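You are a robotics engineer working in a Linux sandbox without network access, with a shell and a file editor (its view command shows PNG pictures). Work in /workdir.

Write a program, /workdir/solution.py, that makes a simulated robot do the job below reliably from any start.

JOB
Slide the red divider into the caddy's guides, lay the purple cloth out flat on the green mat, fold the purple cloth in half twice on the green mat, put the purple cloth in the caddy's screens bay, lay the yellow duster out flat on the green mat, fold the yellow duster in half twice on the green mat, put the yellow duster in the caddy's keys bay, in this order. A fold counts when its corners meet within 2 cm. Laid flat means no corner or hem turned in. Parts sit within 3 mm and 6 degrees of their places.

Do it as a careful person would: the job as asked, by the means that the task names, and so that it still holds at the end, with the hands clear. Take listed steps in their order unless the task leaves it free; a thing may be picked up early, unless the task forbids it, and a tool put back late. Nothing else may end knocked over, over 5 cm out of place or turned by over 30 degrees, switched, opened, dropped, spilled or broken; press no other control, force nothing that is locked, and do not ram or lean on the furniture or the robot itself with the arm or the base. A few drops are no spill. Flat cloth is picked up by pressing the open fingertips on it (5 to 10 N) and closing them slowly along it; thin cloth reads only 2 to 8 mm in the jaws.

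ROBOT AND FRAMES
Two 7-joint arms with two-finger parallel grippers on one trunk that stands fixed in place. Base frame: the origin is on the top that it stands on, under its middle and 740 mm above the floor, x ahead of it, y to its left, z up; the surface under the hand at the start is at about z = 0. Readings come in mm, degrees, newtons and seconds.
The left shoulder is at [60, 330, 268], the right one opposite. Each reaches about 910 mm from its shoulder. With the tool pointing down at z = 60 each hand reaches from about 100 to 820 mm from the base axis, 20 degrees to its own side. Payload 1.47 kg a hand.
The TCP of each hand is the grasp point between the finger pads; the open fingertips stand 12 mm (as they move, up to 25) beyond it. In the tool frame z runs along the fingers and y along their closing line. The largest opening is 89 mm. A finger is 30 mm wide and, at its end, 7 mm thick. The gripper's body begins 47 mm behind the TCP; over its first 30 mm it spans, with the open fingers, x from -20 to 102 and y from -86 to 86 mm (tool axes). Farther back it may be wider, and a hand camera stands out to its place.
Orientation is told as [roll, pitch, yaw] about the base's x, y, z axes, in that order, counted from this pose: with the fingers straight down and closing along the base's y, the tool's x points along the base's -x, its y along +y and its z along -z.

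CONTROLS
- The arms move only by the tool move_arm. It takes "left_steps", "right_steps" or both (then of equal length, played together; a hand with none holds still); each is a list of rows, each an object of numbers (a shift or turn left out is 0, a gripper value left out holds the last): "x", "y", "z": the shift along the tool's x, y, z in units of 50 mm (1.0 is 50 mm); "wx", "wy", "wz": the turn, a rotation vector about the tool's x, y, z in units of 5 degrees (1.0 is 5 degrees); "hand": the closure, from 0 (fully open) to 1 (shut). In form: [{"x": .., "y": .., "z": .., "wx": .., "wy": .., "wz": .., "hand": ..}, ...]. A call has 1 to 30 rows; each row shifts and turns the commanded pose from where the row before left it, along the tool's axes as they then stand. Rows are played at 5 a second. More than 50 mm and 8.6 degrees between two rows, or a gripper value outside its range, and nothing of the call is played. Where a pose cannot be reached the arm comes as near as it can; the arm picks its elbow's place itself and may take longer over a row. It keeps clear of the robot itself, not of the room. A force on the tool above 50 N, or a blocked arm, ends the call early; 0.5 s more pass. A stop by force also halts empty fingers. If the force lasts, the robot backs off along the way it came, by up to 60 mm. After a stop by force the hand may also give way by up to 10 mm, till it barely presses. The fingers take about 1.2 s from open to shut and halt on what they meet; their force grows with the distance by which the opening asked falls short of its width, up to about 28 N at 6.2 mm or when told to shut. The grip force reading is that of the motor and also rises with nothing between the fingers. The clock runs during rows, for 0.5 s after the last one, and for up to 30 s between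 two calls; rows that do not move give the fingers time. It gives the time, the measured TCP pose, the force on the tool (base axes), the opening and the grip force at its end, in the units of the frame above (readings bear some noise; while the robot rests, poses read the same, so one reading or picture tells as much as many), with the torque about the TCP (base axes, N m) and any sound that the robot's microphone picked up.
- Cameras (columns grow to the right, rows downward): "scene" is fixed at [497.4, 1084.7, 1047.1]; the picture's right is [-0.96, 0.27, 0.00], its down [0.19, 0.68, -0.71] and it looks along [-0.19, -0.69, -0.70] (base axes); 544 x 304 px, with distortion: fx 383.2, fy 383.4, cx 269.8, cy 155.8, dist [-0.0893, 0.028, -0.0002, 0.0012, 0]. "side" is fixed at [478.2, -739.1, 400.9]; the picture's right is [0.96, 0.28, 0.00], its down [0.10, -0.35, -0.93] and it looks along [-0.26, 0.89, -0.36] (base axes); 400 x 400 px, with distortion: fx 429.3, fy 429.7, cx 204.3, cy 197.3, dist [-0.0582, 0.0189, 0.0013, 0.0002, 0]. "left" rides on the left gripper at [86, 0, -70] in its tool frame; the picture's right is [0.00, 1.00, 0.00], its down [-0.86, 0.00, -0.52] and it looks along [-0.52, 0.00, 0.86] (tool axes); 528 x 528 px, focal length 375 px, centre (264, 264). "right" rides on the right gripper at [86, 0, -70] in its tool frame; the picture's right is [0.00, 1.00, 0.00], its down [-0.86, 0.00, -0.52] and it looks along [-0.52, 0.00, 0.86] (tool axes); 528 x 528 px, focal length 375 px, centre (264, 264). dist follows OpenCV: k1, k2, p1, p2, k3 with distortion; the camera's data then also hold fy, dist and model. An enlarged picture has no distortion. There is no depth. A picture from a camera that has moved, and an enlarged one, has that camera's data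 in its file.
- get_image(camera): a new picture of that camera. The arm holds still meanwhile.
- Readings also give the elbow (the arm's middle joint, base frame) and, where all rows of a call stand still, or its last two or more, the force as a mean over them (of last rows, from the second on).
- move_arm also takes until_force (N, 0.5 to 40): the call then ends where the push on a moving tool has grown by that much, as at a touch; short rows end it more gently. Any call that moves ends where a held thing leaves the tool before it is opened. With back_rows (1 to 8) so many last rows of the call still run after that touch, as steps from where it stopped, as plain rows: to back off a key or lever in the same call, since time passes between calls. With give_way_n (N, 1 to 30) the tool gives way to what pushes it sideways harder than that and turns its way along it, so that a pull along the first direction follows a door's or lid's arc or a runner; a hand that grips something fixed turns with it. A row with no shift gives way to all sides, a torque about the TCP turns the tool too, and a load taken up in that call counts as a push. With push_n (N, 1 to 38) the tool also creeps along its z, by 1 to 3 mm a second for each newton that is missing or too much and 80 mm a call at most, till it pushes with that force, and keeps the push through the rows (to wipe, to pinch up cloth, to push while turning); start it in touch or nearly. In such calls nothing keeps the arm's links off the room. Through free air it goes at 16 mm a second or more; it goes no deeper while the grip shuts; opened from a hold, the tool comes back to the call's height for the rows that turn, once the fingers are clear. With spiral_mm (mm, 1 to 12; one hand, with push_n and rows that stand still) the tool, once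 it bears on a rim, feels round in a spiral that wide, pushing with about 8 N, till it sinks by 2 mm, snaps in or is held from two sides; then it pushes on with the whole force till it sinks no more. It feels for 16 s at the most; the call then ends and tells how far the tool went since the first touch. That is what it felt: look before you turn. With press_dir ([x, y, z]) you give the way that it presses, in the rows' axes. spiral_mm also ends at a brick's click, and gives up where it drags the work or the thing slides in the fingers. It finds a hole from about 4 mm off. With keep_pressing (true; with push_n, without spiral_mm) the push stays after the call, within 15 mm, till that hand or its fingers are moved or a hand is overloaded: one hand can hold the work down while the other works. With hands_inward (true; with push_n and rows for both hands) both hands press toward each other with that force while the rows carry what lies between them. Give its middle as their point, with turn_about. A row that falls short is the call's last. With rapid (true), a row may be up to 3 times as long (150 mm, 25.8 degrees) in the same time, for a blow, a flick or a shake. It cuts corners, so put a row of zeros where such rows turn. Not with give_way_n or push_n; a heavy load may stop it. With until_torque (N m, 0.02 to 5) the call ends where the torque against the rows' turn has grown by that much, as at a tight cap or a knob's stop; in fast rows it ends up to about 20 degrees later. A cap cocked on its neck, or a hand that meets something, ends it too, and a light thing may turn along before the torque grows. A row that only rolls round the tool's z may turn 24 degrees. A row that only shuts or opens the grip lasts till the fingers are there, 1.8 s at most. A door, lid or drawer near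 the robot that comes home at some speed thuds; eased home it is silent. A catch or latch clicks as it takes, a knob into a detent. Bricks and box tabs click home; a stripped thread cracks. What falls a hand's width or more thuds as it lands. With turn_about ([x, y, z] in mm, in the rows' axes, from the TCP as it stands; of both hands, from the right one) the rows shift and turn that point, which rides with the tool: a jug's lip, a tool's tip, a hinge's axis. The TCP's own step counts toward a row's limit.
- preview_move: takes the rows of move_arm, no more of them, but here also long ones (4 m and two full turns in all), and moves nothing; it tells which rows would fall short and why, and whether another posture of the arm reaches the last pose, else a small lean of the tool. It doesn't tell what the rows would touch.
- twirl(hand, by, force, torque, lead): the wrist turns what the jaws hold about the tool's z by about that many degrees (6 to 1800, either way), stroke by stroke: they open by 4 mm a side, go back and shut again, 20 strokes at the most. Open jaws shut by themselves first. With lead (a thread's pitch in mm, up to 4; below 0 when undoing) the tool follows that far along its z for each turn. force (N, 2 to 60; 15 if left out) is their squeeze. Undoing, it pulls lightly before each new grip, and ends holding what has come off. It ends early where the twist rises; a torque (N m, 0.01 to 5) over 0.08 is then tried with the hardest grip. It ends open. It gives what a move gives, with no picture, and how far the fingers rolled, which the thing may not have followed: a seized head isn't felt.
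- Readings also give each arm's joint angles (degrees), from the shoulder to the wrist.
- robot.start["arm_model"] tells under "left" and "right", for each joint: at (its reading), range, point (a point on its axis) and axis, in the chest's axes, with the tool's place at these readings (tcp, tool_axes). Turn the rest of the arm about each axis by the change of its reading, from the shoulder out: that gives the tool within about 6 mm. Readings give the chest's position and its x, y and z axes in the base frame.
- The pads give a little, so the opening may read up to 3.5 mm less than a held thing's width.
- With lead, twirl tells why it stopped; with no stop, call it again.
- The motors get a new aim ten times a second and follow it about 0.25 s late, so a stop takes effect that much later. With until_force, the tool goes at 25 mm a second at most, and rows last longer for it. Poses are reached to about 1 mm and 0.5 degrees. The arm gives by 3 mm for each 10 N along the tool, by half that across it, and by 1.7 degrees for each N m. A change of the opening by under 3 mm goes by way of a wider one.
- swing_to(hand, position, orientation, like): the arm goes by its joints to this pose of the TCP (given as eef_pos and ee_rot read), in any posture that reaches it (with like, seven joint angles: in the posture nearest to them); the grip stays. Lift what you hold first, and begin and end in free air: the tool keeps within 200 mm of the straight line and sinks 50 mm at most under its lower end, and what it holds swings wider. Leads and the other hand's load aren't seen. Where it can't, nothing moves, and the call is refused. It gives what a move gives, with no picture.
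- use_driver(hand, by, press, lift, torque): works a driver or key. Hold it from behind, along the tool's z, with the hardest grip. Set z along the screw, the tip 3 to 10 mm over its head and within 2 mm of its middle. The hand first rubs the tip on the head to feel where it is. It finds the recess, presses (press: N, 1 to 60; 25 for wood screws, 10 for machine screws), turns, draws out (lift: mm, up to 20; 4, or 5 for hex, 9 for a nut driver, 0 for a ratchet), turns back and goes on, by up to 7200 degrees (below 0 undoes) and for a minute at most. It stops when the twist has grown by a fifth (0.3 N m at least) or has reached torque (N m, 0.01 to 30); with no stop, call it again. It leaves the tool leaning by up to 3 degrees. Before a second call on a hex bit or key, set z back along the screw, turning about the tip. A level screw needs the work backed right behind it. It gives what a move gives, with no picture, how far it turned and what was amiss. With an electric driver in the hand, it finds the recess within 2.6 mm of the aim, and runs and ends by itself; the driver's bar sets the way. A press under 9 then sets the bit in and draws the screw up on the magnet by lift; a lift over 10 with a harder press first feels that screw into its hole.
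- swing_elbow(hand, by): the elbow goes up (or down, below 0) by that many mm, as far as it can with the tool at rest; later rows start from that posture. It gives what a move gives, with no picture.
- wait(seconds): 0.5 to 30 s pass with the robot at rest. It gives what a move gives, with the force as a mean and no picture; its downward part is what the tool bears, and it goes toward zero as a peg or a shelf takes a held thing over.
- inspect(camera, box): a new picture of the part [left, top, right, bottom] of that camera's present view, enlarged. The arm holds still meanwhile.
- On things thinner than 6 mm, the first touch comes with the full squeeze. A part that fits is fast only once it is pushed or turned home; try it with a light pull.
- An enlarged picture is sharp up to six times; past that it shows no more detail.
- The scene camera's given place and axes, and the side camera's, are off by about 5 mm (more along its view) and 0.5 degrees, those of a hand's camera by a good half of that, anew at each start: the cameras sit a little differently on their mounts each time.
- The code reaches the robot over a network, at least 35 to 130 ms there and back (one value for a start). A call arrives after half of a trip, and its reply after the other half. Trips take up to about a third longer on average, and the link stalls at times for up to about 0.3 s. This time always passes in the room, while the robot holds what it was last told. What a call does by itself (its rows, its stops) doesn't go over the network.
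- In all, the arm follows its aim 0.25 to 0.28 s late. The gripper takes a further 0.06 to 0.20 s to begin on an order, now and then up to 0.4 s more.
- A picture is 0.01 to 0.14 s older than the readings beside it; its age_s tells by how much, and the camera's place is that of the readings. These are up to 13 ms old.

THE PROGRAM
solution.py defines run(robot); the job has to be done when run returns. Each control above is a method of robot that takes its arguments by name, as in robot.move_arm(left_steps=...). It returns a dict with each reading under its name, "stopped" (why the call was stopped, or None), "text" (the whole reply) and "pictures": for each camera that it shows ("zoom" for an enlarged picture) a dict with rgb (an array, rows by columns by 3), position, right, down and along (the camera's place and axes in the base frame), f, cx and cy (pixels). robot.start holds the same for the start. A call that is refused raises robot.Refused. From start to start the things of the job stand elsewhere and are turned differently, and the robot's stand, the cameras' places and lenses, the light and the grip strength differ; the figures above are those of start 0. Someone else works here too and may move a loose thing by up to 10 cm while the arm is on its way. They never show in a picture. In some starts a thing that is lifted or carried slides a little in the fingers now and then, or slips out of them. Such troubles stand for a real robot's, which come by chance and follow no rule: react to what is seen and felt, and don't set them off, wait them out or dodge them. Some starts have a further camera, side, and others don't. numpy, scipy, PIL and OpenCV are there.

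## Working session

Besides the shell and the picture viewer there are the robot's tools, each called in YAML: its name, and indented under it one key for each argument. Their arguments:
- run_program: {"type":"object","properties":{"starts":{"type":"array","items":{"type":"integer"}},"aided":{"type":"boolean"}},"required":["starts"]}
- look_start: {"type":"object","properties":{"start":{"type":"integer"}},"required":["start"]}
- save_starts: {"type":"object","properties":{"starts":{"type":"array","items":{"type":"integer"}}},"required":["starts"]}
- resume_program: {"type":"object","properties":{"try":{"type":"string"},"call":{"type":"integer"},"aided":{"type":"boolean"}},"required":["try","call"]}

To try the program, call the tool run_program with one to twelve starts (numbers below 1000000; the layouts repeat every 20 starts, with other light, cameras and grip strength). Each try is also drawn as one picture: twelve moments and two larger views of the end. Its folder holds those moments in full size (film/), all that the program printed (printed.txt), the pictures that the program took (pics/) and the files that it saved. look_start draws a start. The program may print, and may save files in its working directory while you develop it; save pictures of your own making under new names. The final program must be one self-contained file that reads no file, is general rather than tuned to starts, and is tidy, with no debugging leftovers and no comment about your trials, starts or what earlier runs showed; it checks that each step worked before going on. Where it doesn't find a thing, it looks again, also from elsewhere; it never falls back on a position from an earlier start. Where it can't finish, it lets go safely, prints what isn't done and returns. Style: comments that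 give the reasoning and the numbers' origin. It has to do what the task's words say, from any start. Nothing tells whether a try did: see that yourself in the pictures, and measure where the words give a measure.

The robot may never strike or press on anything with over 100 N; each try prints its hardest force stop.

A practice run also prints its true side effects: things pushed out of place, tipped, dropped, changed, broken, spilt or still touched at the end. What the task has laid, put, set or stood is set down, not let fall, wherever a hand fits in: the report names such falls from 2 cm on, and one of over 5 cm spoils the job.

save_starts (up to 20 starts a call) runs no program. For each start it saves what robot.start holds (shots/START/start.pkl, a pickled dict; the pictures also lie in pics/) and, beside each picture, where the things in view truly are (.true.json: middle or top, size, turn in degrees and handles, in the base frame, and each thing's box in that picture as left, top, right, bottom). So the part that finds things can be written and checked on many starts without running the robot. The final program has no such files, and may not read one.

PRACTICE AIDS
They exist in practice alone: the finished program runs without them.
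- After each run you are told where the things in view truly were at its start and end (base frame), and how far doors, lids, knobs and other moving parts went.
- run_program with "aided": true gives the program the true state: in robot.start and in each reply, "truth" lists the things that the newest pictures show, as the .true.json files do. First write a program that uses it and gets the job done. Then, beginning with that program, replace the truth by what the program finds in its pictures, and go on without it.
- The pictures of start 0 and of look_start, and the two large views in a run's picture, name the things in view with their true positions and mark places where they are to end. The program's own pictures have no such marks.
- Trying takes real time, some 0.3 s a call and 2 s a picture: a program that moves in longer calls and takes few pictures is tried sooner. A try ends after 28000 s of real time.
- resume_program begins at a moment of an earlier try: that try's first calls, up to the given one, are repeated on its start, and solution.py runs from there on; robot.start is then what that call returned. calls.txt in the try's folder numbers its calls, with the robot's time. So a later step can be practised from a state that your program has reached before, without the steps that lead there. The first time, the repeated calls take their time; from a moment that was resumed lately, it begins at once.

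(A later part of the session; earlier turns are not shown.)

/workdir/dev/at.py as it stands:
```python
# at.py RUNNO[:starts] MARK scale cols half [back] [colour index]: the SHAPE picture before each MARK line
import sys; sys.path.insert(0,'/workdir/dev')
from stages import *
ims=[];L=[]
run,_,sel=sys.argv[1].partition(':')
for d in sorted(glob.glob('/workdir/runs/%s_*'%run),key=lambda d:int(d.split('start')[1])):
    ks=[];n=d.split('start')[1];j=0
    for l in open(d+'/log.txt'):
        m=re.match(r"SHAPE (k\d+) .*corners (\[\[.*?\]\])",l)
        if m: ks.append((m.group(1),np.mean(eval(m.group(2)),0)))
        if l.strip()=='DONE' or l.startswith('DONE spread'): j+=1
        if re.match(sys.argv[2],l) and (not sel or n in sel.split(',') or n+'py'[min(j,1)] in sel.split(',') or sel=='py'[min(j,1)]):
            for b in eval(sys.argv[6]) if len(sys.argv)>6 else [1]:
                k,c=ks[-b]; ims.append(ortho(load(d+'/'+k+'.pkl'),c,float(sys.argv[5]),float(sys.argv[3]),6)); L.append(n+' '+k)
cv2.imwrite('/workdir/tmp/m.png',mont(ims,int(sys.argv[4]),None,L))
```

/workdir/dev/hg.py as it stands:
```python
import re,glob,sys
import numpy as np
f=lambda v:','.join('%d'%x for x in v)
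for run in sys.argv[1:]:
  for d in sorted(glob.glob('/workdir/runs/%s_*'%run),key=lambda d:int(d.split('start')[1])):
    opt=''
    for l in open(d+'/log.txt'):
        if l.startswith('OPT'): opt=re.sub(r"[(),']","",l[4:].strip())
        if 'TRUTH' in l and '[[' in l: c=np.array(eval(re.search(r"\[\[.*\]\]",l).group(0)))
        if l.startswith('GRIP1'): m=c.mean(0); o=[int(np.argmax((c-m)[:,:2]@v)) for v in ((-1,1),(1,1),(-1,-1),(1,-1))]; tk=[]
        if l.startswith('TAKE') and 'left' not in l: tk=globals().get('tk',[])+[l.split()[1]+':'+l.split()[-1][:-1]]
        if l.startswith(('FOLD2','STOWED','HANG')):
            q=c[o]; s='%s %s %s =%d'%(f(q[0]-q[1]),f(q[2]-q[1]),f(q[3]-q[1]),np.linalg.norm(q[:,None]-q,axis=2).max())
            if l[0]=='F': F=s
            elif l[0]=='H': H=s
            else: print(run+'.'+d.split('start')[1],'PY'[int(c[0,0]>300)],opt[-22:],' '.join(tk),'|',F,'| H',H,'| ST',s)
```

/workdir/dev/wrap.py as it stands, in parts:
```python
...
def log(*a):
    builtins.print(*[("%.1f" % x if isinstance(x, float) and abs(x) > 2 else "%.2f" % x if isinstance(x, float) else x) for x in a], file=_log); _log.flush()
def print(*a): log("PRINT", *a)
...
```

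```bash
cd /workdir && python3 dev/at.py 075:20,25,21,28 "FOLD1|FOLD2|STOWED -" 1.2 6 105; python3 dev/hg.py 075 | awk 'NR%3==1' | cut -c1-170; grep -A9 "TAKE 35" runs/075_start20/log.txt | cut -c1-170
```

```text
075.20 P purple 27 4.5 21:3.4 | 2,12,0 15,13,1 0,25,0 =25 | H 11,2,-9 2,30,-18 -3,27,-15 =35 | ST -11,31,0 -6,52,4 -10,49,7 =52
075.21 Y yellow 27 4.5 21:3.1 | 1,6,0 0,5,7 -2,-2,14 =16 | H -5,10,-10 2,19,-10 -23,28,15 =39 | ST -4,1,1 -1,0,10 -13,-13,15 =23
075.22 P purple 27 8 21:3.8 | -1,3,0 -3,2,9 -3,-2,9 =10 | H -9,3,-3 -22,22,5 -27,19,9 =34 | ST -3,3,0 -11,2,6 -11,0,8 =13
075.23 Y yellow 27 4.5 21:3.2 | -1,6,4 -2,6,10 -2,-3,14 =14 | H -6,41,-10 -5,42,-11 -5,46,-5 =46 | ST -2,5,3 3,9,9 8,-2,17 =18
075.24 Y yellow 8 8 21:8.4 24:2.9 | 4,9,1 7,16,9 4,4,6 =19 | H -3,22,-11 -1,25,-11 -9,21,9 =27 | ST -2,1,9 -2,-2,15 -7,-14,6 =16
075.25 Y yellow 27 8 21:3.1 | 0,14,0 2,14,1 3,15,4 =15 | H -12,18,-8 -8,17,-12 -15,24,-5 =28 | ST -8,4,11 -7,-37,13 -4,-65,9 =69
075.26 P purple 27 4.5 21:3.4 | 1,4,0 3,8,7 1,3,9 =11 | H 1,6,-4 -8,29,-2 -16,23,16 =32 | ST -2,4,1 -2,4,7 -8,-6,8 =13
075.27 P purple 27 4.5 21:3.0 | 1,4,0 3,7,6 5,1,10 =11 | H 1,0,-2 -2,27,-4 -21,39,22 =50 | ST -4,4,1 2,4,8 -4,-5,10 =12
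075.28 P purple 27 4.5 21:3.7 | 1,8,-1 4,11,3 3,-1,9 =13 | H -2,2,-6 15,-1,-4 11,20,9 =26 | ST 0,11,0 15,11,2 16,8,11 =21
075.29 Y yellow 27 4.5 21:3.2 | 3,9,0 6,16,9 5,14,9 =19 | H -9,3,1 -8,23,-5 -13,22,3 =25 | ST -5,2,0 -4,8,10 -4,6,12 =14
075.30 Y yellow 27 8 21:3.1 | 2,10,3 1,7,8 -1,4,10 =10 | H -5,22,-15 -1,24,-14 -23,45,14 =52 | ST -5,7,3 -5,6,8 -12,-6,8 =15
075.31 Y yellow 27 4.5 21:3.2 | 1,5,4 0,5,11 -1,-1,15 =15 | H -4,27,-10 -6,30,-10 -10,36,-4 =37 | ST -2,1,4 -8,0,11 -8,-5,15 =17
TAKE 35 {'left': 2.9}
  mv#99 16 t=260.6 T=444 l [ 352.2  268.4   34.1 -181.7   -0.3   35. ] e[-0.2  0.6  0.6] F[ 0.  -0.1 -0.4] o2.9   
  mv#100 8 t=262.8 T=450 r [ 345.1  119.6  265.4 -122.8   -9.9  -16. ] e[ 0.9  0.6 -0.4] F[0.1 0.8 0.5] o88.2   
   TRUTH k101 [[314, 297, 3], [327, 274, 21], [333, 254, 29], [314, 292, 3]] open 0.27 top 39.0
NOTE lack14
  mv#102 5 t=264.5 T=455 l [ 353.1  281.2   33.3 -181.8   -0.1   35.3] e[ 0.4 -0.2 -0.2] F[0.1 0.  0.6] o2.9   
  mv#103 9 t=266.8 T=462 r [ 350.7 -140.5  259.1 -146.9   -0.1    0. ] e[ 0.7 -0.5 -0.9] F[-0.1 -0.9 -0.2] o88.2   
  mv#104 5 t=268.8 T=467 l [ 351.4  307.7  110.5 -181.6    0.    35. ] e[-1.4  0.5  0.5] F[-0.2 -0.2 -1. ] o14.6   
IRON
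  mv#105 10 t=271.4 T=469 l [ 374.3  240.7   42.2 -180.7    0.1   -1.3] e[-0.8 -0.5 -0.8] F[ 0.5 -0.5 -0.3] o3.6   
```

View /workdir/tmp/m.png

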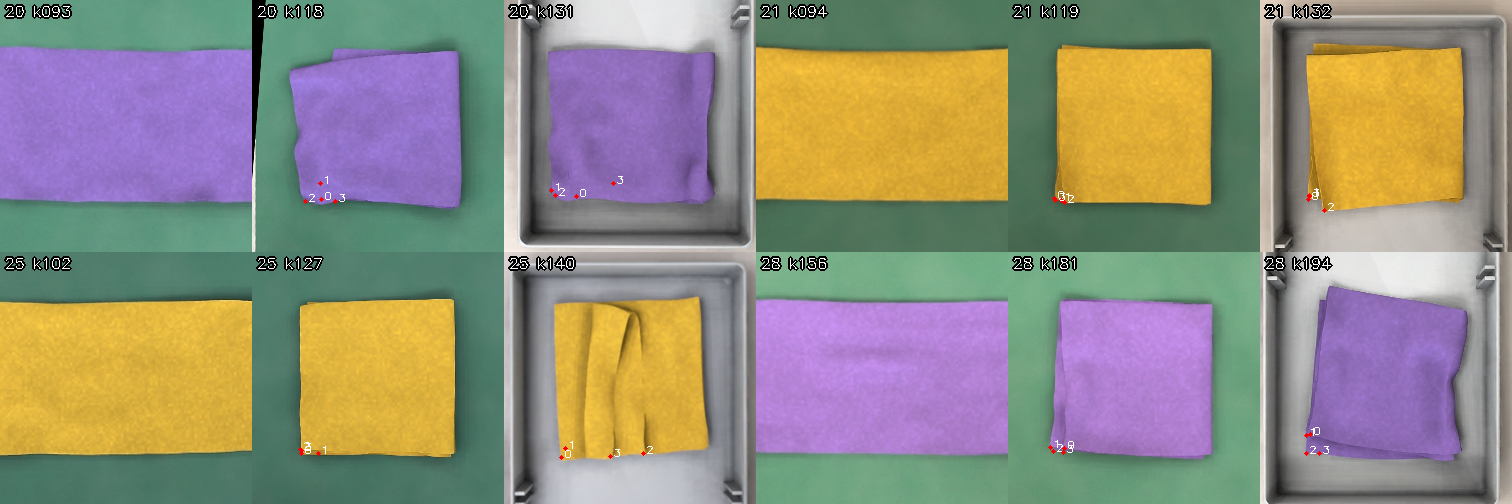

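```bash
cd /workdir && cat > dev/fa.py <<'E'
import re,glob,sys
import numpy as np
R=[]
for run in sys.argv[1:]:
  for d in sorted(glob.glob('/workdir/runs/%s_*'%run),key=lambda d:int(d.split('start')[1])):
    j=0
    for l in open(d+'/log.txt'):
        if 'TRUTH' in l and '[[' in l: c=np.array(eval(re.search(r"\[\[.*\]\]",l).group(0))); op=l.split('open')[1].strip()
        if l.startswith('SHAPE') and 'corners' in l: k=np.array(eval(re.search(r"\[\[.*?\]\]",l).group(0))); s=l
        if l.startswith('FLAT'):
            e=np.linalg.norm(c[:,None,:2]-k,axis=2).min(1); S=np.linalg.norm((c-np.roll(c,1,0))[:,:2],axis=1)
            g=lambda n:np.array(re.search(n+r" \[(.*?)\]",s).group(1).split(),float)
            R.append((S.min(),'%s.%s %s off %d minside %d open %s | seen side %d miss %.1f crook %.1f cover %s'%(run,d.split('start')[1],s.split()[1],e.max(),S.min(),op,g('sides').min(),g('missing').max(),g('crooked').max(),s.split()[3])))
R.sort(); print(len(R), np.percentile([r[0] for r in R],[10,25,50,75]))
for r in R[:24]: print(r[1])
import collections; print(sorted(collections.Counter(r[1].split('open ')[1][:4] for r in R).items()))
E
python3 dev/fa.py 071 073 074 075
```

```text
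86 [235.72446482 238.05829097 242.05164349 245.83768827]
073.45 k675 off 15 minside 218 open 0.93 top 16.0 | seen side 243 miss 9.5 crook 4.0 cover 0.97
074.9 k098 off 16 minside 227 open 0.95 top 13.0 | seen side 242 miss 7.1 crook 3.6 cover 0.97
071.37 k135 off 20 minside 227 open 0.95 top 15.0 | seen side 249 miss 8.6 crook 5.5 cover 0.98
073.46 k238 off 7 minside 233 open 0.96 top 17.0 | seen side 245 miss 5.4 crook 3.2 cover 0.99
073.53 k237 off 11 minside 233 open 0.96 top 14.0 | seen side 244 miss 5.6 crook 2.8 cover 0.99
073.55 k656 off 10 minside 234 open 0.92 top 27.0 | seen side 239 miss 4.3 crook 3.6 cover 0.96
073.45 k952 off 15 minside 234 open 0.97 top 20.0 | seen side 243 miss 8.4 crook 3.4 cover 0.99
075.31 k084 off 8 minside 235 open 0.96 top 18.0 | seen side 245 miss 4.9 crook 4.1 cover 1.00
073.55 k890 off 14 minside 235 open 0.95 top 21.0 | seen side 247 miss 7.5 crook 5.0 cover 0.99
071.40 k220 off 10 minside 236 open 0.95 top 15.0 | seen side 241 miss 6.8 crook 4.0 cover 0.98
071.39 k113 off 11 minside 237 open 0.93 top 15.0 | seen side 246 miss 6.3 crook 3.7 cover 0.96
071.43 k473 off 15 minside 237 open 0.97 top 16.0 | seen side 252 miss 8.8 crook 2.4 cover 1.01
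071.43 k255 off 17 minside 237 open 0.96 top 15.0 | seen side 245 miss 6.1 crook 6.2 cover 1.00
074.3 k097 off 7 minside 237 open 0.96 top 15.0 | seen side 243 miss 4.8 crook 3.5 cover 0.99
075.20 k074 off 7 minside 237 open 0.98 top 12.0 | seen side 241 miss 5.4 crook 2.6 cover 0.99
071.35 k231 off 10 minside 237 open 0.98 top 15.0 | seen side 246 miss 4.2 crook 2.5 cover 1.01
071.34 k222 off 8 minside 237 open 0.97 top 14.0 | seen side 246 miss 4.4 crook 2.8 cover 1.00
073.51 k478 off 13 minside 237 open 0.96 top 18.0 | seen side 246 miss 9.4 crook 3.4 cover 0.99
073.47 k529 off 9 minside 237 open 0.98 top 14.0 | seen side 247 miss 5.5 crook 3.9 cover 1.01
073.52 k324 off 7 minside 238 open 0.97 top 14.0 | seen side 247 miss 4.9 crook 2.4 cover 0.99
071.36 k111 off 9 minside 238 open 0.96 top 21.0 | seen side 245 miss 5.1 crook 2.6 cover 1.00
073.44 k290 off 10 minside 238 open 0.97 top 13.0 | seen side 251 miss 6.8 crook 3.7 cover 1.01
073.48 k240 off 8 minside 238 open 0.97 top 15.0 | seen side 249 miss 5.4 crook 4.2 cover 1.00
074.4 k087 off 9 minside 238 open 0.97 top 14.0 | seen side 248 miss 5.9 crook 3.8 cover 1.00
[('0.92', 1), ('0.93', 2), ('0.95', 7), ('0.96', 22), ('0.97', 25), ('0.98', 22), ('0.99', 6), ('1.00', 1)]
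```

```bash
cd /workdir && wc -l src/p*.py && cat src/p6*.py
```

```text
  112 src/p0.py
  143 src/p1.py
  148 src/p2.py
   84 src/p3.py
  137 src/p4.py
  270 src/p5.py
  579 src/p6.py
   17 src/p7.py
 1490 total
# ------------------------------------------------------------------- a cloth

def fingertips(xy, z, yaw, lean=UPRIGHT, gap=None, rows=1):
    """The waypoint that puts the fingertips, not the TCP, at a place."""
    return Way(at(xy, z) - tool_axes(yaw, lean)[:, 2] * FINGERTIP, yaw, lean, gap, None, rows)


def jaws_along(direction, near):
    """The yaw, near another, at which the fingers close along a direction."""
    return nearest(heading(direction) + 90, near, 180)


def clearance(grips):
    """The room between the two hands; grips maps each to (spot, yaw).  Seen from above, a hand
    lies within 55 mm of its axis, its two knuckles and a point toward its camera."""
    cores = [spot + np.array([[0, 0], [0, 31], [0, -31], [-72, 0]]) @ [toward(yaw), toward(yaw + 90)]
             for spot, yaw in grips.values()]
    return cKDTree(cores[0]).query(cores[1])[0].min() - 2 * 55


def within_travel(hand, spot, yaw):
    return np.clip(yaw, easy_yaw(hand, spot) - 166, easy_yaw(hand, spot) + 166)


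class Cloth:
    """Spreads, folds and stows one cloth."""

    INSET = 22  # from a corner to the middle of a finger, which is 30 mm wide
    BITE = 26  # of cloth, gathered into the jaws: a loop half as high holds without reaching past the pads
    LEAN = 35  # of a hand that sets a hem down, so that the hem falls outward; more, and its body meets the table
    # Laying hanging cloth down: (distance before the end, height) as shares of its
    # length.  The hands run ahead of the slack, so the cloth is always drawn straight.
    LAYING = ((1.12, 1.04), (0.92, 0.84), (0.68, 0.65), (0.4, 0.39), (0.16, 0.13), (0.0, 0.0))
    # Drawing the packet over the rim: (distance past the bay's middle, height) of the fingertips.
    # Its front is on the floor before its tail leaves the rim, so no corner can swing under it.
    STOWING = ((-112, 130), (-60, 95), (-27, 44), (2, 16), (46, 14))
    FOLD_GRIPS = ((21, 20), (24, 4), (27, -6), (27, -6))

    def __init__(self, bench, colour, name):
        self.bench, self.arms, self.eyes = bench, bench.arms, bench.eyes
        self.colour, self.name = colour, name
        self.ahead, self.left = bench.mat.axes
        self.home = bench.mat.middle + 31 * self.ahead - 24 * self.left
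        self.apart = {hand: heading(self.ahead) - 180 + 90 * SIDE[hand] for hand in HANDS}  # yaws with the cameras outward
        self.last_seen = None

    # Seeing

    def shape_in(self, picture, layers=1):
        z = MAT_TOP + 1 + CLOTH_LAYER * layers
        blobs = picture.blobs(self.colour, z, 4000)
        return Shape(picture, blobs[0], z) if blobs else None

    def find(self, spot, layers=1):
        """The cloth's shape from straight above, wherever it lies."""
        def from_above(spot):
            hand = self.bench.hand_for(spot)
            self.eyes.go_to(hand, at(spot, 430), nearest(self.bench.mat.angle, easy_yaw(hand, spot), 90))
            return self.shape_in(self.eyes.snap(hand, at(spot, 0), 440 if layers < 4 else 260), layers)

        for place in self.bench.sightings(self.colour, 4000, spot):
            for _ in range(3):
                shape = from_above(place)
                if shape is None:
                    break
                if shape.whole and length(shape.middle - place) < 80:
                    tlog(self.colour)  # DEV
                    log("SHAPE k%03d cover" % CALLS[0], shape.cover, "corners", shape.corners.round().astype(int).tolist(), "sides", shape.sides(), "missing", shape.missing(), "crooked", shape.crooked())  # DEV
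                    self.last_seen = shape.middle
                    return shape
                place = shape.middle
        raise Unfinished(f"the {self.name} is not to be seen")

    # Working with the fingertips

    def approach(self, hand, spot, yaw, lean, gap, above=18):
        """The way to a spot on the table, ending just over it."""
        height = max(self.arms.place(hand)[2] - FINGERTIP, 75)
        return [Way(z=height + FINGERTIP), fingertips(spot, min(height, 110), yaw, lean, gap),
                fingertips(spot, above, yaw, lean, gap, 3)]

    def touch_down(self, poses):
        """Bring the fingertips just over the cloth; poses maps a hand to (spot, yaw, lean, gap).
        Near the caddy they feel their way down.  False if something is in the way."""
        arms = self.arms
        tight = any(self.bench.caddy.outside(pose[0]) < 60 for pose in poses.values())
        paths = {hand: self.approach(hand, *pose, CADDY_RIM + 20 if tight else 18) for hand, pose in poses.items()}
        if not (arms.go(paths, rest=1) or arms.go({hand: path[-1] for hand, path in paths.items()}, rest=1, until_force=6)):
            return False
        down = {hand: fingertips(spot, 14 if tight else 7, yaw, lean, rows=3) for hand, (spot, yaw, lean, _) in poses.items()}
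        # Even a heap of cloth pushes back with under 6 N.
        return (arms.go(down, step=5, until_force=6) if tight else arms.go(down)) and all(length(arms.force(hand)) < 7 for hand in poses)

    def stroke(self, strokes, forces, lead=0.0):
        """Press the fingertips on the cloth and take their gap through some stages, each with its
        force.  strokes maps a hand to (pin, outward, yaw, tilt, gaps): the inner finger stays at
        pin and holds the cloth, the outer one moves.  tilt lowers the outer finger by that angle."""
        arms = self.arms
        if not self.touch_down({hand: (pin + out * gaps[0] / 2, yaw, out * tilt, gaps[0])
                                for hand, (pin, out, yaw, tilt, gaps) in strokes.items()}):
            log("NOTE blocked")  # DEV
            return False
        for stage, force in enumerate(forces):
            paths = {}
            for hand, (_, out, _, _, gaps) in strokes.items():
                first, last = gaps[stage:stage + 2]
                start = arms.place(hand)[:2] - out * lead * (stage == 0)
                # Steps of under 3 mm would make the fingers open first.
                paths[hand] = [Way(rows=1 if stage else 6)] + [
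                    Way(start + out * (gap - first) / 2, gap=gap)
                    for gap in np.linspace(first, last, int(abs(last - first) / 4) + 1)[1:]]
            arms.go(paths, push_n=force)
        return True

    def holds(self, *hands):
        """One layer reads 1.2 mm or more, empty jaws 0.5 mm or less, the caddy's wall over 12."""
        return all(0.7 < self.arms.gap(hand) < 12 for hand in hands)

    def clamp(self, grips, bite, force, lead=0.0):
        """Pinch up hems; grips maps a hand to (edge, yaw).  The outer finger, lowered by 2 degrees, rides
        on the mat and pushes the edge, with all its layers, into a loop between the pads.  An edge with
        no way inward stands for a ridge in the topmost layer, on which both fingers close alike."""
        arms = self.arms
        if not self.stroke({hand: (edge.place + edge.inward * bite, -edge.inward, yaw, 2, (bite + 8, bite / 2, 0))
                            for hand, (edge, yaw) in grips.items()}, (force, 6), lead):
            return False
        arms.go({hand: Way(arms.place(hand) + at(2 * edge.inward, 12), gap=0) for hand, (edge, _) in grips.items()}, step=7, rest=1)
        log("TAKE", bite, {h: arms.gap(h) for h in grips})  # DEV
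        return True

    def take(self, grips, bite, force):
        """Clamp a single layer, again where the jaws stay empty or cloth that lies crosswise props them open."""
        for depth, thickest in ((bite, 6), (bite + 8, 6), (bite + 3, 12)):
            if not self.clamp(grips, depth, force):
                break
            grips = {hand: grip for hand, grip in grips.items() if not self.holds(hand) or self.arms.gap(hand) > thickest}
            if not grips:
                return True
            self.let_go(*grips)
        return False

    def let_go(self, *hands):
        """Open a little and draw the fingers off along their own length."""
        arms = self.arms
        paths = {}
        for hand in hands:
            back = arms.place(hand) - 45 * tool_axes(arms.yaw(hand), arms.aim[hand][4:])[:, 2]
            paths[hand] = [Way(gap=arms.gap(hand) + 12), Way(back, rows=3), Way(z=max(back[2], 110))]
        arms.go(paths)

    def slide(self, moves, force, gap=60, turn=0.0):
        """Press both fingertips on the topmost layer and move it; moves maps a hand to (spot, shift, yaw)."""
        if self.stroke({hand: (spot, np.zeros(2), yaw, 0, [gap]) for hand, (spot, _, yaw) in moves.items()}, []):
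            self.arms.go({hand: [Way(rows=8), Way(spot + shift, yaw + turn)] for hand, (spot, shift, yaw) in moves.items()},
                         step=3, push_n=force)
        self.rise(*moves)

    def rise(self, *hands):
        """Lift hands off the cloth.  The robot may take that for the loss of a thing and stop, so it is told twice."""
        if not self.arms.go({hand: Way(z=100) for hand in hands}):
            self.arms.go({hand: Way(z=100) for hand in hands})

    def iron(self, grips, reach=57):
        """Stroke the cloth outward to where its edge is to be, so that what has curled over lies flat again.
        The inner finger is the lower one, by 1.5 degrees, so it holds harder than the outer one drags."""
        log("IRON")  # DEV
        self.stroke({hand: (edge.place + edge.inward * reach, -edge.inward, yaw, -1.5, (4, reach))
                     for hand, (edge, yaw) in grips.items()}, [5])
        self.rise(*grips)

    # Spreading

    def lay(self, ends, yaws, way, drop, lean=0.0, step=30):
        """Lay hanging cloth down along a direction, so that the fingertips come to these ends."""
        self.lower({hand: [fingertips(spot, MAT_TOP + 9 + drop * z, within_travel(hand, spot, yaws[hand]),
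                                      self.ahead * np.interp(e, (0, 0.92), (lean, 12 * max(0, way @ self.ahead))))
                           for e, z in self.LAYING for spot in [end - drop * e * way]] for hand, end in ends.items()}, step)
        return self.holds(*ends)

    def stretch(self, over, across, yaws):
        """Lift the cloth with both hands over a spot and pull it taut along a direction.  Returns their distance."""
        arms = self.arms
        places = [arms.place(hand)[:2] for hand in HANDS]
        middle, slack = np.mean(places, 0), length(places[0] - places[1]) - 3
        swing = nearest(heading(places[0] - places[1]) - heading(across), 0)
        arms.go({hand: [Way(at(middle + (over - middle) * f + SIDE[hand] * slack / 2 * toward(heading(across) + swing * (1 - f)),
                               100 + 220 * min(1, 1.5 * f)), np.interp(f, (0, 1), (arms.yaw(hand), yaws[hand])), UPRIGHT)
                        for f in np.linspace(0, 1, 5)] for hand in HANDS}, step=40, rest=1)
        return self.tauten()

    def tauten(self):
        """Move the hands apart until the cloth between them pulls.  Returns their distance, less the overrun."""
        arms = self.arms
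        middle = (arms.place("left") + arms.place("right")) / 2
        if self.holds(*HANDS):
            arms.go({hand: Way(middle + 170 * unit(arms.place(hand) - middle)) for hand in HANDS}, step=3, until_force=2)
        log("SPAN", length(arms.place("left") - arms.place("right")) - 5, arms.gap("left"), arms.gap("right"))  # DEV
        return min(length(arms.place("left") - arms.place("right")) - 5, 310)

    def draw_out(self, hand, yaw):
        """Let the cloth hang free from one hand and draw it across the mat, to the near left."""
        way = toward(heading(self.left) + 35)
        end = self.home + 45 * self.left + 150 * way
        start = end - 380 * way
        self.arms.go({hand: [Way(z=100), Way(at((self.arms.place(hand)[:2] + self.home) / 2, 380)),
                             Way(at(start, 420), within_travel(hand, start, yaw), UPRIGHT)]}, step=35, rest=4)
        return self.holds(hand) and self.lay({hand: end}, {hand: yaw}, 1.1 * way, 310)

    def ridge_grip(self, hand, shape, tip, liking=None):
        """The grip (place, yaw) that pinches a ridge along the line that halves a tip, or None."""
        inward = unit(sum(unit(shape.point(tip + way * 30) - shape.point(tip + way * 4)) for way in (1, -1)))
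        place = shape.point(tip) + 25 * inward  # there the corner is wide enough for both fingers
        yaw = nearest(heading(inward), liking or easy_yaw(hand, place))
        if liking and abs(yaw - liking) > 110:
            yaw = nearest(yaw, liking, 180)
        yaw = within_travel(hand, place, yaw)
        hands = {hand: (place, yaw), None: (self.arms.place(OTHER[hand])[:2], self.arms.yaw(OTHER[hand]))}
        if clearance(hands) > 15 and self.bench.free(place) and self.bench.reaches(hand, place):
            return Edge(place, np.zeros(2)), yaw

    def corner_grip(self, hand, shape, tip, liking=None):
        """The grip (hem, yaw) at a tip, or None.  The camera is to stand off beyond the tip:
        then the hem runs toward the other hand without a twist when the cloth is stretched."""
        grips = []
        for way in (1, -1):
            hem = shape.hem(tip, way, 12)  # the finger covers the tip itself
            straight = wanted = nearest(heading(hem.inward) - 90 * way, liking or easy_yaw(hand, hem.place))
            if liking and abs(wanted - liking) > 110:
                wanted = nearest(wanted, liking, 180)
            yaw = within_travel(hand, hem.place, wanted)
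            hands = {hand: (hem.place + 30 * hem.inward, yaw), None: (self.arms.place(OTHER[hand])[:2], self.arms.yaw(OTHER[hand]))}
            if clearance(hands) > 15 and self.bench.free(hem.place) and self.bench.reaches(hand, hem.place):
                cost = (abs(straight - liking) / 3 if liking else 15 * way) + abs(yaw - wanted) - min(shape.straight(tip, way), 48)
                grips.append((cost, hem, yaw))
        return min(grips, key=lambda grip: grip[0])[1:] if grips else None

    def trailing(self, way):
        """The shape of the cloth that the left hand holds, and the two tips that lie farthest that way."""
        shape = self.shape_in(self.eyes.look("right", at(self.home + 70 * unit(self.ahead - self.left), 400)))
        tlog(self.colour); log("SHAPE k%03d" % CALLS[0])  # DEV
        return shape, sorted(shape.tips() if shape else [], key=lambda tip: -shape.point(tip) @ way)[:2]

    def take_trailing(self, way, ridge):
        """Take the tip that lies farthest that way with the right hand, by a ridge or by its hem."""
        shape, tips = self.trailing(way)
        for tip in tips:
            liking = nearest(heading(self.arms.place("left")[:2] - shape.point(tip)), self.apart["right"])
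            grip = (self.ridge_grip if ridge else self.corner_grip)("right", shape, tip, liking)
            log("TRAIL", grip)  # DEV
            if grip:
                return self.take({"right": grip}, *((33, 8) if ridge else (self.BITE, 10)))
< truncated lines 262-339 >
... + CLOTH_SIDE / 2 * self.ahead
        if self.lay({hand: far - (self.BITE + 1) * self.ahead + (aside + SIDE[hand] * span / 2) * self.left
                     for hand in HANDS}, yaws, self.ahead, CLOTH_SIDE - 20, self.LEAN):
            self.let_go(*HANDS)
            self.iron_hem(Edge(far, -self.ahead))
        return True

    def iron_hem(self, middle):
        """Iron a whole hem with both hands; a part that is left standing would pull the rest up again."""
        for first in (0.25, 0.06, 0.44):
            self.iron({hand: (middle._replace(place=middle.place + perp(middle.inward) * CLOTH_SIDE * (share - 0.5)),
                              jaws_along(middle.inward, self.apart[hand])) for hand, share in zip(HANDS, (first, first + 0.5))})

    def lacking(self, shape):
        """Places on the full square, each with how far the cloth stays short of it; the worst come first."""
        square = Rect.around(shape.outline)
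        corners = square._replace(size=np.maximum(square.size - 4, CLOTH_SIDE - 4)).corners
        edges = [Edge(a + (b - a) * share, unit(perp(b - a))) for a, b in zip(corners, np.roll(corners, -1, 0))
                 for share in np.linspace(0.06, 0.94, 7)]
        lacks = [length(shape.point(shape.index(edge.place)) - edge.place) for edge in edges]
        log("LACKS", np.array(lacks).round())  # DEV
        return sorted(zip(lacks, edges), key=lambda pair: -pair[0])

    def smooth(self, shape):
        """Iron the hems where they lack most.  Ironing where it is not needed only makes wrinkles."""
        places = self.lacking(shape)[:3]
        for lack, edge in places:
            if lack > max(5, 0.45 * places[0][0]):
                hand = self.bench.hand_for(edge.place + 20 * edge.inward)
                self.iron({hand: (edge, jaws_along(edge.inward, easy_yaw(hand, edge.place)))})

    def tug(self, shape, direction):
        """Slide the cloth a little by its leading hem.  That draws out wrinkles, and the trailing hem if it is turned under."""
        log("NOTE tug")  # DEV
        edge = shape.side_edge(shape.side_toward(direction))
        hand = self.bench.hand_for(edge.place - 12 * edge.inward - 20 * self.ahead)
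        self.slide({hand: (edge.place + 20 * edge.inward, -32 * edge.inward, jaws_along(perp(edge.inward), easy_yaw(hand, edge.place)))}, 7)

    def lower(self, paths, step=30):
        """Follow paths that end on the table.  If the cloth leaves one hand, which stops
        the move, the other still sets it down."""
        if not self.arms.go(paths, step=step):
            self.arms.go({hand: path[-1] for hand, path in paths.items()}, step=5, until_force=8)

    def flat(self, shape, tolerance):
        return shape.sides().min() > CLOTH_SIDE - 4 - tolerance and max(*shape.missing(), *shape.crooked()) < tolerance

    def spread(self, spot):
        """Lay the cloth out flat on the mat.  A measure that has not helped gives way to a more thorough one."""
        smoothed = laid = unfurled = 0
        for attempt in range(24):
            shape = self.find(spot)
            spot = self.home
            if self.flat(shape, min(4 + 2 * smoothed, 8) + attempt / 6):
                if self.bench.mat.outside(shape.outline).max() < 0:
                    log("FLAT")  # DEV
                    return shape
                self.tug(shape, self.bench.mat.middle - shape.middle)
            elif shape.cover > 0.88 and smoothed < 4:
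                if smoothed % 2:
                    self.smooth(shape)
                else:
                    self.tug(shape, self.lacking(shape)[0][1].inward if smoothed else -self.ahead)
                smoothed += 1
            elif shape.cover > 0.55 and laid < 4 and self.lay_by_side(shape):
                smoothed, laid = 1, laid + 1
            else:
                self.unfurl(shape, unfurled // 2)
                smoothed, laid, unfurled = 0, 0, unfurled + 1
            self.let_go(*HANDS)
        raise Unfinished(f"the {self.name} does not lie flat")

    # Folding

    def arc(self, start, end, yaws):
        """Waypoints (share of the way, height) of a fold.  The arc stays inside the half circle round the
        crease, so that the half that is carried hangs slack and does not pull at the half that lies."""
        return [fingertips(start + (end - start) * f, MAT_TOP + 8 + 3 * f + length(end - start) * height,
                           np.interp(f, (0, 1), yaws), unit(end - start) * self.LEAN * max(2 * f - 1, 0))
                for f, height in ((0.25, 0.34), (0.5, 0.46), (0.75, 0.34), (1, 0))]

    def first_fold(self, shape):
        """Both hands pinch up the middle line until the halves hang together, and lay them
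        down ahead.  No hem is touched, so none curls.  Returns the strip, or None."""
        grips = {}
        for hand in HANDS:
            side = shape.side_edge(shape.side_toward(SIDE[hand] * self.left))
            # 1 mm is added since the far hem, which was held, looks a little short.
            spot = shape.crossings(side.place + self.INSET * side.inward, perp(side.inward)).mean(0) + self.ahead
            grips[hand] = (Edge(spot, np.zeros(2)), jaws_along(perp(side.inward), self.apart[hand]))
        end = self.bench.mat.middle + 108 * self.ahead - 22 * self.left
        log("GRIP1", *[g[0].place for g in grips.values()])  # DEV
        if self.take(grips, 25, 8):
            self.arms.go({hand: Way(z=CLOTH_SIDE / 2 + FINGERTIP + 20) for hand in HANDS}, step=15, rest=1)
            span = self.tauten()
            ends = {hand: end + SIDE[hand] * span / 2 * self.left for hand in HANDS}
            # The halves would shift on each other if they met the mat while they swing.
            self.arms.go({hand: Way(ends[hand] - 155 * self.ahead, self.apart[hand]) for hand in HANDS}, step=10, rest=8)
            self.lay(ends, self.apart, 1.3 * self.ahead, CLOTH_SIDE / 2 - 20, self.LEAN, step=15)
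        self.let_go(*HANDS)
        return self.even_out(end - 45 * self.ahead)

    def even_out(self, spot):
        """Slide the strip's upper layer until its hem lies on the lower one's.  Returns the strip, or None."""
        before = dict.fromkeys(HANDS, 0)
        for tolerance in (13, 14, 16, 18):
            strip = self.find(spot, 2)
            log("FOLD1")  # DEV
            if not 0.44 < strip.cover < 0.66:
                return None
            crease = strip.side_edge(strip.side_toward(self.ahead))
            down, along = crease.inward, perp(crease.inward)
            middle = strip.crossings(crease.place + 74 * down, along).mean(0)
            spots, over = {hand: middle - SIDE[hand] * 94 * along for hand in HANDS}, {}
            for hand in HANDS:
                # The longer layer has half of the misfit in excess; a ledge tells that it is the lower one.
                hem, fold = strip.crossings(spots[hand], down)
                misfit, ledge = max(2 * length(hem - fold) - CLOTH_SIDE, 0), strip.ledge(Edge(hem, -down))
                over[hand] = -ledge if ledge > 9 else misfit
                if before[hand] > 0 and over[hand] > before[hand] + 10:
                    over[hand] = -misfit
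            log("NOTE over", *np.round(list(over.values())))  # DEV
            if max(map(abs, over.values())) < tolerance:
                log("NOTE miss%.0f,%.0f" % (strip.missing().max(), strip.crooked().max()))  # DEV
                return strip if max(*strip.missing(), *strip.crooked()) < 16 else None
            twist = (over["right"] - over["left"]) / length(spots["left"] - spots["right"])
            self.slide({hand: (spots[hand] + over[hand] / 2 * down, 74 * twist * along - over[hand] * down, jaws_along(down, self.apart[hand]))
                        for hand in HANDS}, 4.5, turn=np.degrees(twist))
            before = over
        return None

    def second_fold(self, strip):
        """The left hand carries the strip's right end over to its left end.  Two hands have no room
        there; it holds near the two loose corners, and the crease is stiff enough to follow.
        Returns the packet, or None."""
        arms, hand = self.arms, "left"
        bite = self.BITE + 9  # the lower layer slips by that much as the loop forms
        for share in (0.32, 0.42, 0.28, 0.38):
            self.bench.park("right")
            end = strip.side_toward(-self.left)
            hem, goal = strip.side_edge(end, share), strip.side_edge(end + 2, 1 - share)
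            yaw = jaws_along(hem.inward, easy_yaw(hand, strip.middle))
            # Both layers read 2 to 6 mm; jaws that are propped open wider hold the upper one alone.
            if self.clamp({hand: (hem, yaw)}, bite, 10, lead=4) and 1.7 < arms.gap(hand) < 6.5:
                break
            self.let_go(hand)
            self.iron({hand: (hem, yaw)}, bite + 30)
            strip = self.even_out(strip.middle)
            if not strip:
                return None
        else:
            return None
        self.lower({hand: self.arc(arms.place(hand)[:2], goal.place + goal.inward * (bite + 8), (yaw, jaws_along(goal.inward, yaw)))}, 18)
        held = self.holds(hand)
        # It is set down short of its goal.  The end lacks twice what the new crease lies off
        # the strip's middle, and the 12 mm that the crease's roundness takes up.
        seen = held and self.shape_in(self.eyes.look("right", at(strip.middle, 360)), 4)
        if seen:
            beyond, aside = ((seen.outline - strip.corners.mean(0)) @ np.array([goal.inward, perp(goal.inward)]).T).T
            crease = beyond[(np.abs(aside) < 50) & (np.abs(beyond) < 30)]
            lack = 2 * np.median(crease) + 12 if len(crease) else 0
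            tlog(self.colour); log("NOTE lack%.0f" % lack)  # DEV
            arms.go({hand: Way(arms.place(hand)[:2] - max(lack, 0) * goal.inward)}, step=4, rest=1)
            self.bench.park("right")
        self.let_go(hand)
        if held:
            for share in (0.5, 0.12, 0.88):
                self.iron({hand: (strip.side_edge(end + 2, share), yaw)}, bite + 21)
        packet = self.find(strip.middle + CLOTH_SIDE / 4 * self.left, 4)
        log("FOLD2"); log("NOTE m%.0f" % packet.misfit())  # DEV
        return packet

    def shake_out(self):
        """Undo the folds: pinch up the topmost layer alone, near its free corner, and draw the cloth out by it."""
        self.bench.park(*HANDS)
        shape = self.find(self.last_seen)
        if shape.cover < 0.7:
            corner = shape.outline[np.argmax(shape.outline @ (self.left - self.ahead))]
            inward = unit(shape.point(shape.index(corner) + np.array([-50, 50])).mean(0) - corner)
            spot, closing = corner + 34 * inward, perp(inward)
            if self.bench.caddy.outside(spot) < 60 and self.bench.track_caddy() or not self.bench.free(spot):
                spot, closing = self.bench.free_spot(shape, spot), self.bench.caddy.axes[1]
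            hand = self.bench.hand_for(spot)
            log("NOTE shake")  # DEV
            if self.take({hand: (Edge(spot, np.zeros(2)), jaws_along(closing, easy_yaw(hand, spot)))}, 27, 8):
                self.arms.go({hand: Way(z=220)}, step=20)
                self.draw_out(hand, self.apart[hand])
            self.let_go(hand)

    # Stowing

    def stow(self, packet, end):
        """Take the packet by its thick fold, where no layer can fall open, and draw it over the rim
        into the bay at that end of the caddy, which makes all its layers trail the same way.
        Returns the packet if it lies in the bay."""
        arms, bench, hand = self.arms, self.bench, "right"
        share = 0.36  # along the fold: toward the open side, where nothing else keeps the layers together
        # Bending the fold upright draws the top layer back, so the fingers first lead it forward by as much.
        # A part of that lead stays if the grip has to be taken again.
        for bite, lead in self.FOLD_GRIPS:
            bench.park("left")
            edge = packet.side_edge(packet.side_toward(-self.left), share)
            # From the outer end of the caddy the camera has the divider in view.
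            yaw = nearest(jaws_along(edge.inward, heading(-end * bench.caddy.axes[0])), easy_yaw(hand, packet.middle))
            # All four layers read 2.4 to 6 mm; with less one is lost, and jaws propped open wider drop the inner two.
            if self.clamp({hand: (edge, yaw)}, bite, 10, lead) and 2.35 < arms.gap(hand) < 6:
                break
            self.let_go(hand)
            packet = self.find(packet.middle, 4)
            log("FOLD2"); log("NOTE m%.0f" % packet.misfit())  # DEV
        else:
            return None
        start = arms.place(hand)[:2]
        arms.go({hand: [fingertips(start + edge.inward * s, z, yaw) for s, z in ((10, 50), (35, 95), (40, 170))]}, step=20)
        for _ in range(3):
            bay = bench.bay(end)
            way = toward(nearest(bay.angle + 90, heading(-edge.inward), 180))
            yaw = jaws_along(way, yaw)
            arms.go({hand: fingertips(bay.middle - way * 115, 170, yaw)}, step=30, rest=2)
            if not bench.track_caddy():
                raise Unfinished("the caddy is not to be seen")
            tlog(self.colour); log("HANG")  # DEV
            if length(bench.bay(end).corners - bay.corners) < 16:
                break
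        bay = bench.bay(end)
        if self.holds(hand):
            # The packet swings half way back under the hand, which holds it off its middle.
            middle = bay.middle + (share - 0.5) * CLOTH_SIDE / 4 * perp(way)
            self.lower({hand: [fingertips(middle + way * s, z, yaw) for s, z in self.STOWING]}, 12)
        self.let_go(hand)
        packet = self.find(bay.middle, 4)
        log("STOWED", bay.outside(packet.outline).max()); log("NOTE m%.0f out%.0f" % (packet.misfit(), bay.outside(packet.outline).max()))  # DEV
        return packet if bay.outside(packet.outline).max() < 0 else None

    def put_away(self, end):
        """Spread, fold and stow the cloth; whatever goes wrong, it is spread anew.  The first rounds
        keep a margin under the job's 20 mm; the last ones put having it in its bay before neatness."""
        spot = self.bench.glimpse(self.colour, 4000, self.home)
        for number, tolerance in enumerate((18.5, 18.5, 19, 20, 21, 24, 30, np.inf)):
            if number:
                log("AGAIN")  # DEV
                self.shake_out()
            strip = self.first_fold(self.spread(self.home if number else spot))
            packet = strip and self.second_fold(strip)
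            if packet and packet.misfit() < tolerance:
                packet = self.stow(packet, end)
                if packet and packet.misfit() < tolerance:
                    if packet.misfit() > 21:
                        print(f"Not done: the {self.name} is in its bay, but its corners seem over 2 cm apart")
                    return
        raise Unfinished(f"the {self.name} does not stay folded")
```

```bash
cd /workdir && cat src/p7*.py; cat dev/ed.py
```

```text
# -------------------------------------------------------------------- the job

def run(robot):
    bench = Bench(robot)
    steps = [("find the green mat", bench.find_mat),
             ("slide the red divider into the guides", lambda: Divider(bench).fit()),
             ("spread, fold and stow the purple cloth", lambda: Cloth(bench, "purple", "purple cloth").put_away(-1)),
             ("spread, fold and stow the yellow duster", lambda: Cloth(bench, "yellow", "yellow duster").put_away(1))]
    try:
        while steps:
            steps[0][1]()
            log("DONE", steps[0][0])  # DEV
            del steps[0]
    except (Unfinished, robot.Refused) as reason:
        print(f"Not done: {'; '.join(name for name, _ in steps)} ({reason})")
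    bench.leave()
def _p(f): return '/workdir/src/%s.py'%f if len(f)==2 else f
def sub(f,a,b):
    f=_p(f); s=open(f).read(); assert s.count(a)==1,(f,a,s.count(a)); open(f,'w').write(s.replace(a,b))
def between(f,a,b,new):
    f=_p(f); s=open(f).read(); i=s.index(a); j=s.index(b,i) if b else len(s); open(f,'w').write(s[:i]+new+s[j:])
```

```bash
cd /workdir && sed -n 258,342p src/p6.py
```

```text
        for tip in tips[:1]:
            log("NOTE part")  # DEV
            along = unit(self.arms.place("left")[:2] - shape.point(tip))
            spot = shape.point(tip) + 72 * along + 45 * perp(along)  # both fingers, 60 mm apart, are well on the layer
            self.slide({"right": (spot, 50 * perp(along), jaws_along(along, self.apart["right"]))}, 5)

    def unfurl(self, shape, skip):
        """Open the cloth.  When it is drawn along by one corner, the opposite one trails last; drawn
        by these two, a third one does.  Held by the first and the third, it hangs open."""
        hand = self.bench.hand_for(shape.middle)
        tips = sorted(shape.tips(), key=shape.cornerlike, reverse=True)
        grips = [grip for tip in tips for grip in [self.corner_grip(hand, shape, tip)] if grip]
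        if grips:
            hem, yaw = grips[skip % len(grips)]
        else:
            across = self.bench.caddy.axes[1]
            hem = Edge(self.bench.free_spot(shape, shape.middle) + (self.BITE - 8) / 2 * across, -across)
            yaw = jaws_along(hem.inward, easy_yaw(hand, hem.place))
        log("DRAG", hem, yaw)  # DEV
        if not (self.take({hand: (hem, yaw)}, self.BITE, 10) and self.draw_out(hand, self.apart[hand])
                and hand == "left" and self.take_trailing(0.5 * self.ahead - self.left, ridge=True)):
            return
        span = self.stretch(self.home + 40 * self.ahead, self.left, self.apart)
        if span > CLOTH_SIDE:
            # The hands hold a diagonal, from which the other two corners hang 185 mm down.
            end = self.home - 60 * self.ahead + 22 * self.left
            if not self.lay({h: end + SIDE[h] * span / 2 * self.left for h in HANDS}, self.apart, -1.3 * self.ahead, 185):
                return
            self.let_go("right")
            self.part_layers()
            if not self.take_trailing(self.ahead, ridge=False):
                return
            span = self.stretch(self.home, self.left, self.apart)
        # The left hand holds the upper layer's hem; turning it outward, as far as there is room, swings that layer open.
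        yaws = dict(self.apart, left=self.apart["left"] - np.interp(span, (150, 195), (0, 105)))
        span = self.stretch(self.home, self.left, yaws)
        end = self.home + 100 * self.ahead
        self.lay({h: end + SIDE[h] * span / 2 * self.left for h in HANDS}, yaws, self.ahead, 235)

    def side_plans(self, shape):
        """Grips of both hands at the ends of a bare side, their yaws once it runs across and how
        far they are off its middle; the best come first."""
        plans = []
        for (flaw, first, last), inward in itertools.product(shape.bare_sides(), (None, *HANDS)):
            ends = {"left": (first, 1), "right": (last, -1)}
            normal = unit(perp(shape.point(last) - shape.point(first)))
            swing = nearest(heading(normal) - heading(self.ahead), 0)
            insets = {hand: next((inset for inset in range(self.INSET, 60, 6) if self.bench.reaches(hand, shape.hem(*end, inset).place + 10 * normal)), 60)
                      for hand, end in ends.items()}
            # The cameras are best turned away from each other, but the wrists' travel may forbid it.
            yaws = {hand: yaw - 180 * SIDE[hand] * (hand == inward) for hand, yaw in self.apart.items()}
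            grips = {hand: (Edge(shape.hem(*end, insets[hand]).place, normal), yaws[hand] + swing) for hand, end in ends.items()}
            if (abs(swing) < 105 and clearance({hand: (hem.place, yaw) for hand, (hem, yaw) in grips.items()}) > 14
                    and all(yaw == within_travel(hand, hem.place, yaw) and self.bench.free(hem.place) for hand, (hem, yaw) in grips.items())):
                cost = flaw + abs(swing + 20) / 8 + 4 * bool(inward) + sum(insets.values()) / 2
                plans.append((cost, grips, yaws, (insets["right"] - insets["left"]) / 2))
        return [plan[1:] for plan in sorted(plans, key=lambda plan: plan[0])[:5]]

    def lay_by_side(self, shape):
        """Lift the cloth by a side, so that it hangs open, and lay it on the mat the other way up.
        False if no side can be taken."""
        for grips, yaws, aside in self.side_plans(shape):
            if self.arms.can({hand: self.approach(hand, hem.place + 10 * hem.inward, yaw, UPRIGHT, 36)
                              for hand, (hem, yaw) in grips.items()}):
                log("PLAN", {h: (g[0].place.round().tolist(), round(g[1])) for h, g in grips.items()}, aside)  # DEV
                if self.take(grips, self.BITE + 2, 10):
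                    break
                self.let_go(*HANDS)
        else:
            return False
        span = self.stretch(self.home, self.left, yaws)
        far = self.home + CLOTH_SIDE / 2 * self.ahead
        if self.lay({hand: far - (self.BITE + 1) * self.ahead + (aside + SIDE[hand] * span / 2) * self.left
                     for hand in HANDS}, yaws, self.ahead, CLOTH_SIDE - 20, self.LEAN):
            self.let_go(*HANDS)
            self.iron_hem(Edge(far, -self.ahead))
        return True

    def iron_hem(self, middle):
        """Iron a whole hem with both hands; a part that is left standing would pull the rest up again."""
        for first in (0.25, 0.06, 0.44):
            self.iron({hand: (middle._replace(place=middle.place + perp(middle.inward) * CLOTH_SIDE * (share - 0.5)),
                              jaws_along(middle.inward, self.apart[hand])) for hand, share in zip(HANDS, (first, first + 0.5))})

    def lacking(self, shape):
```

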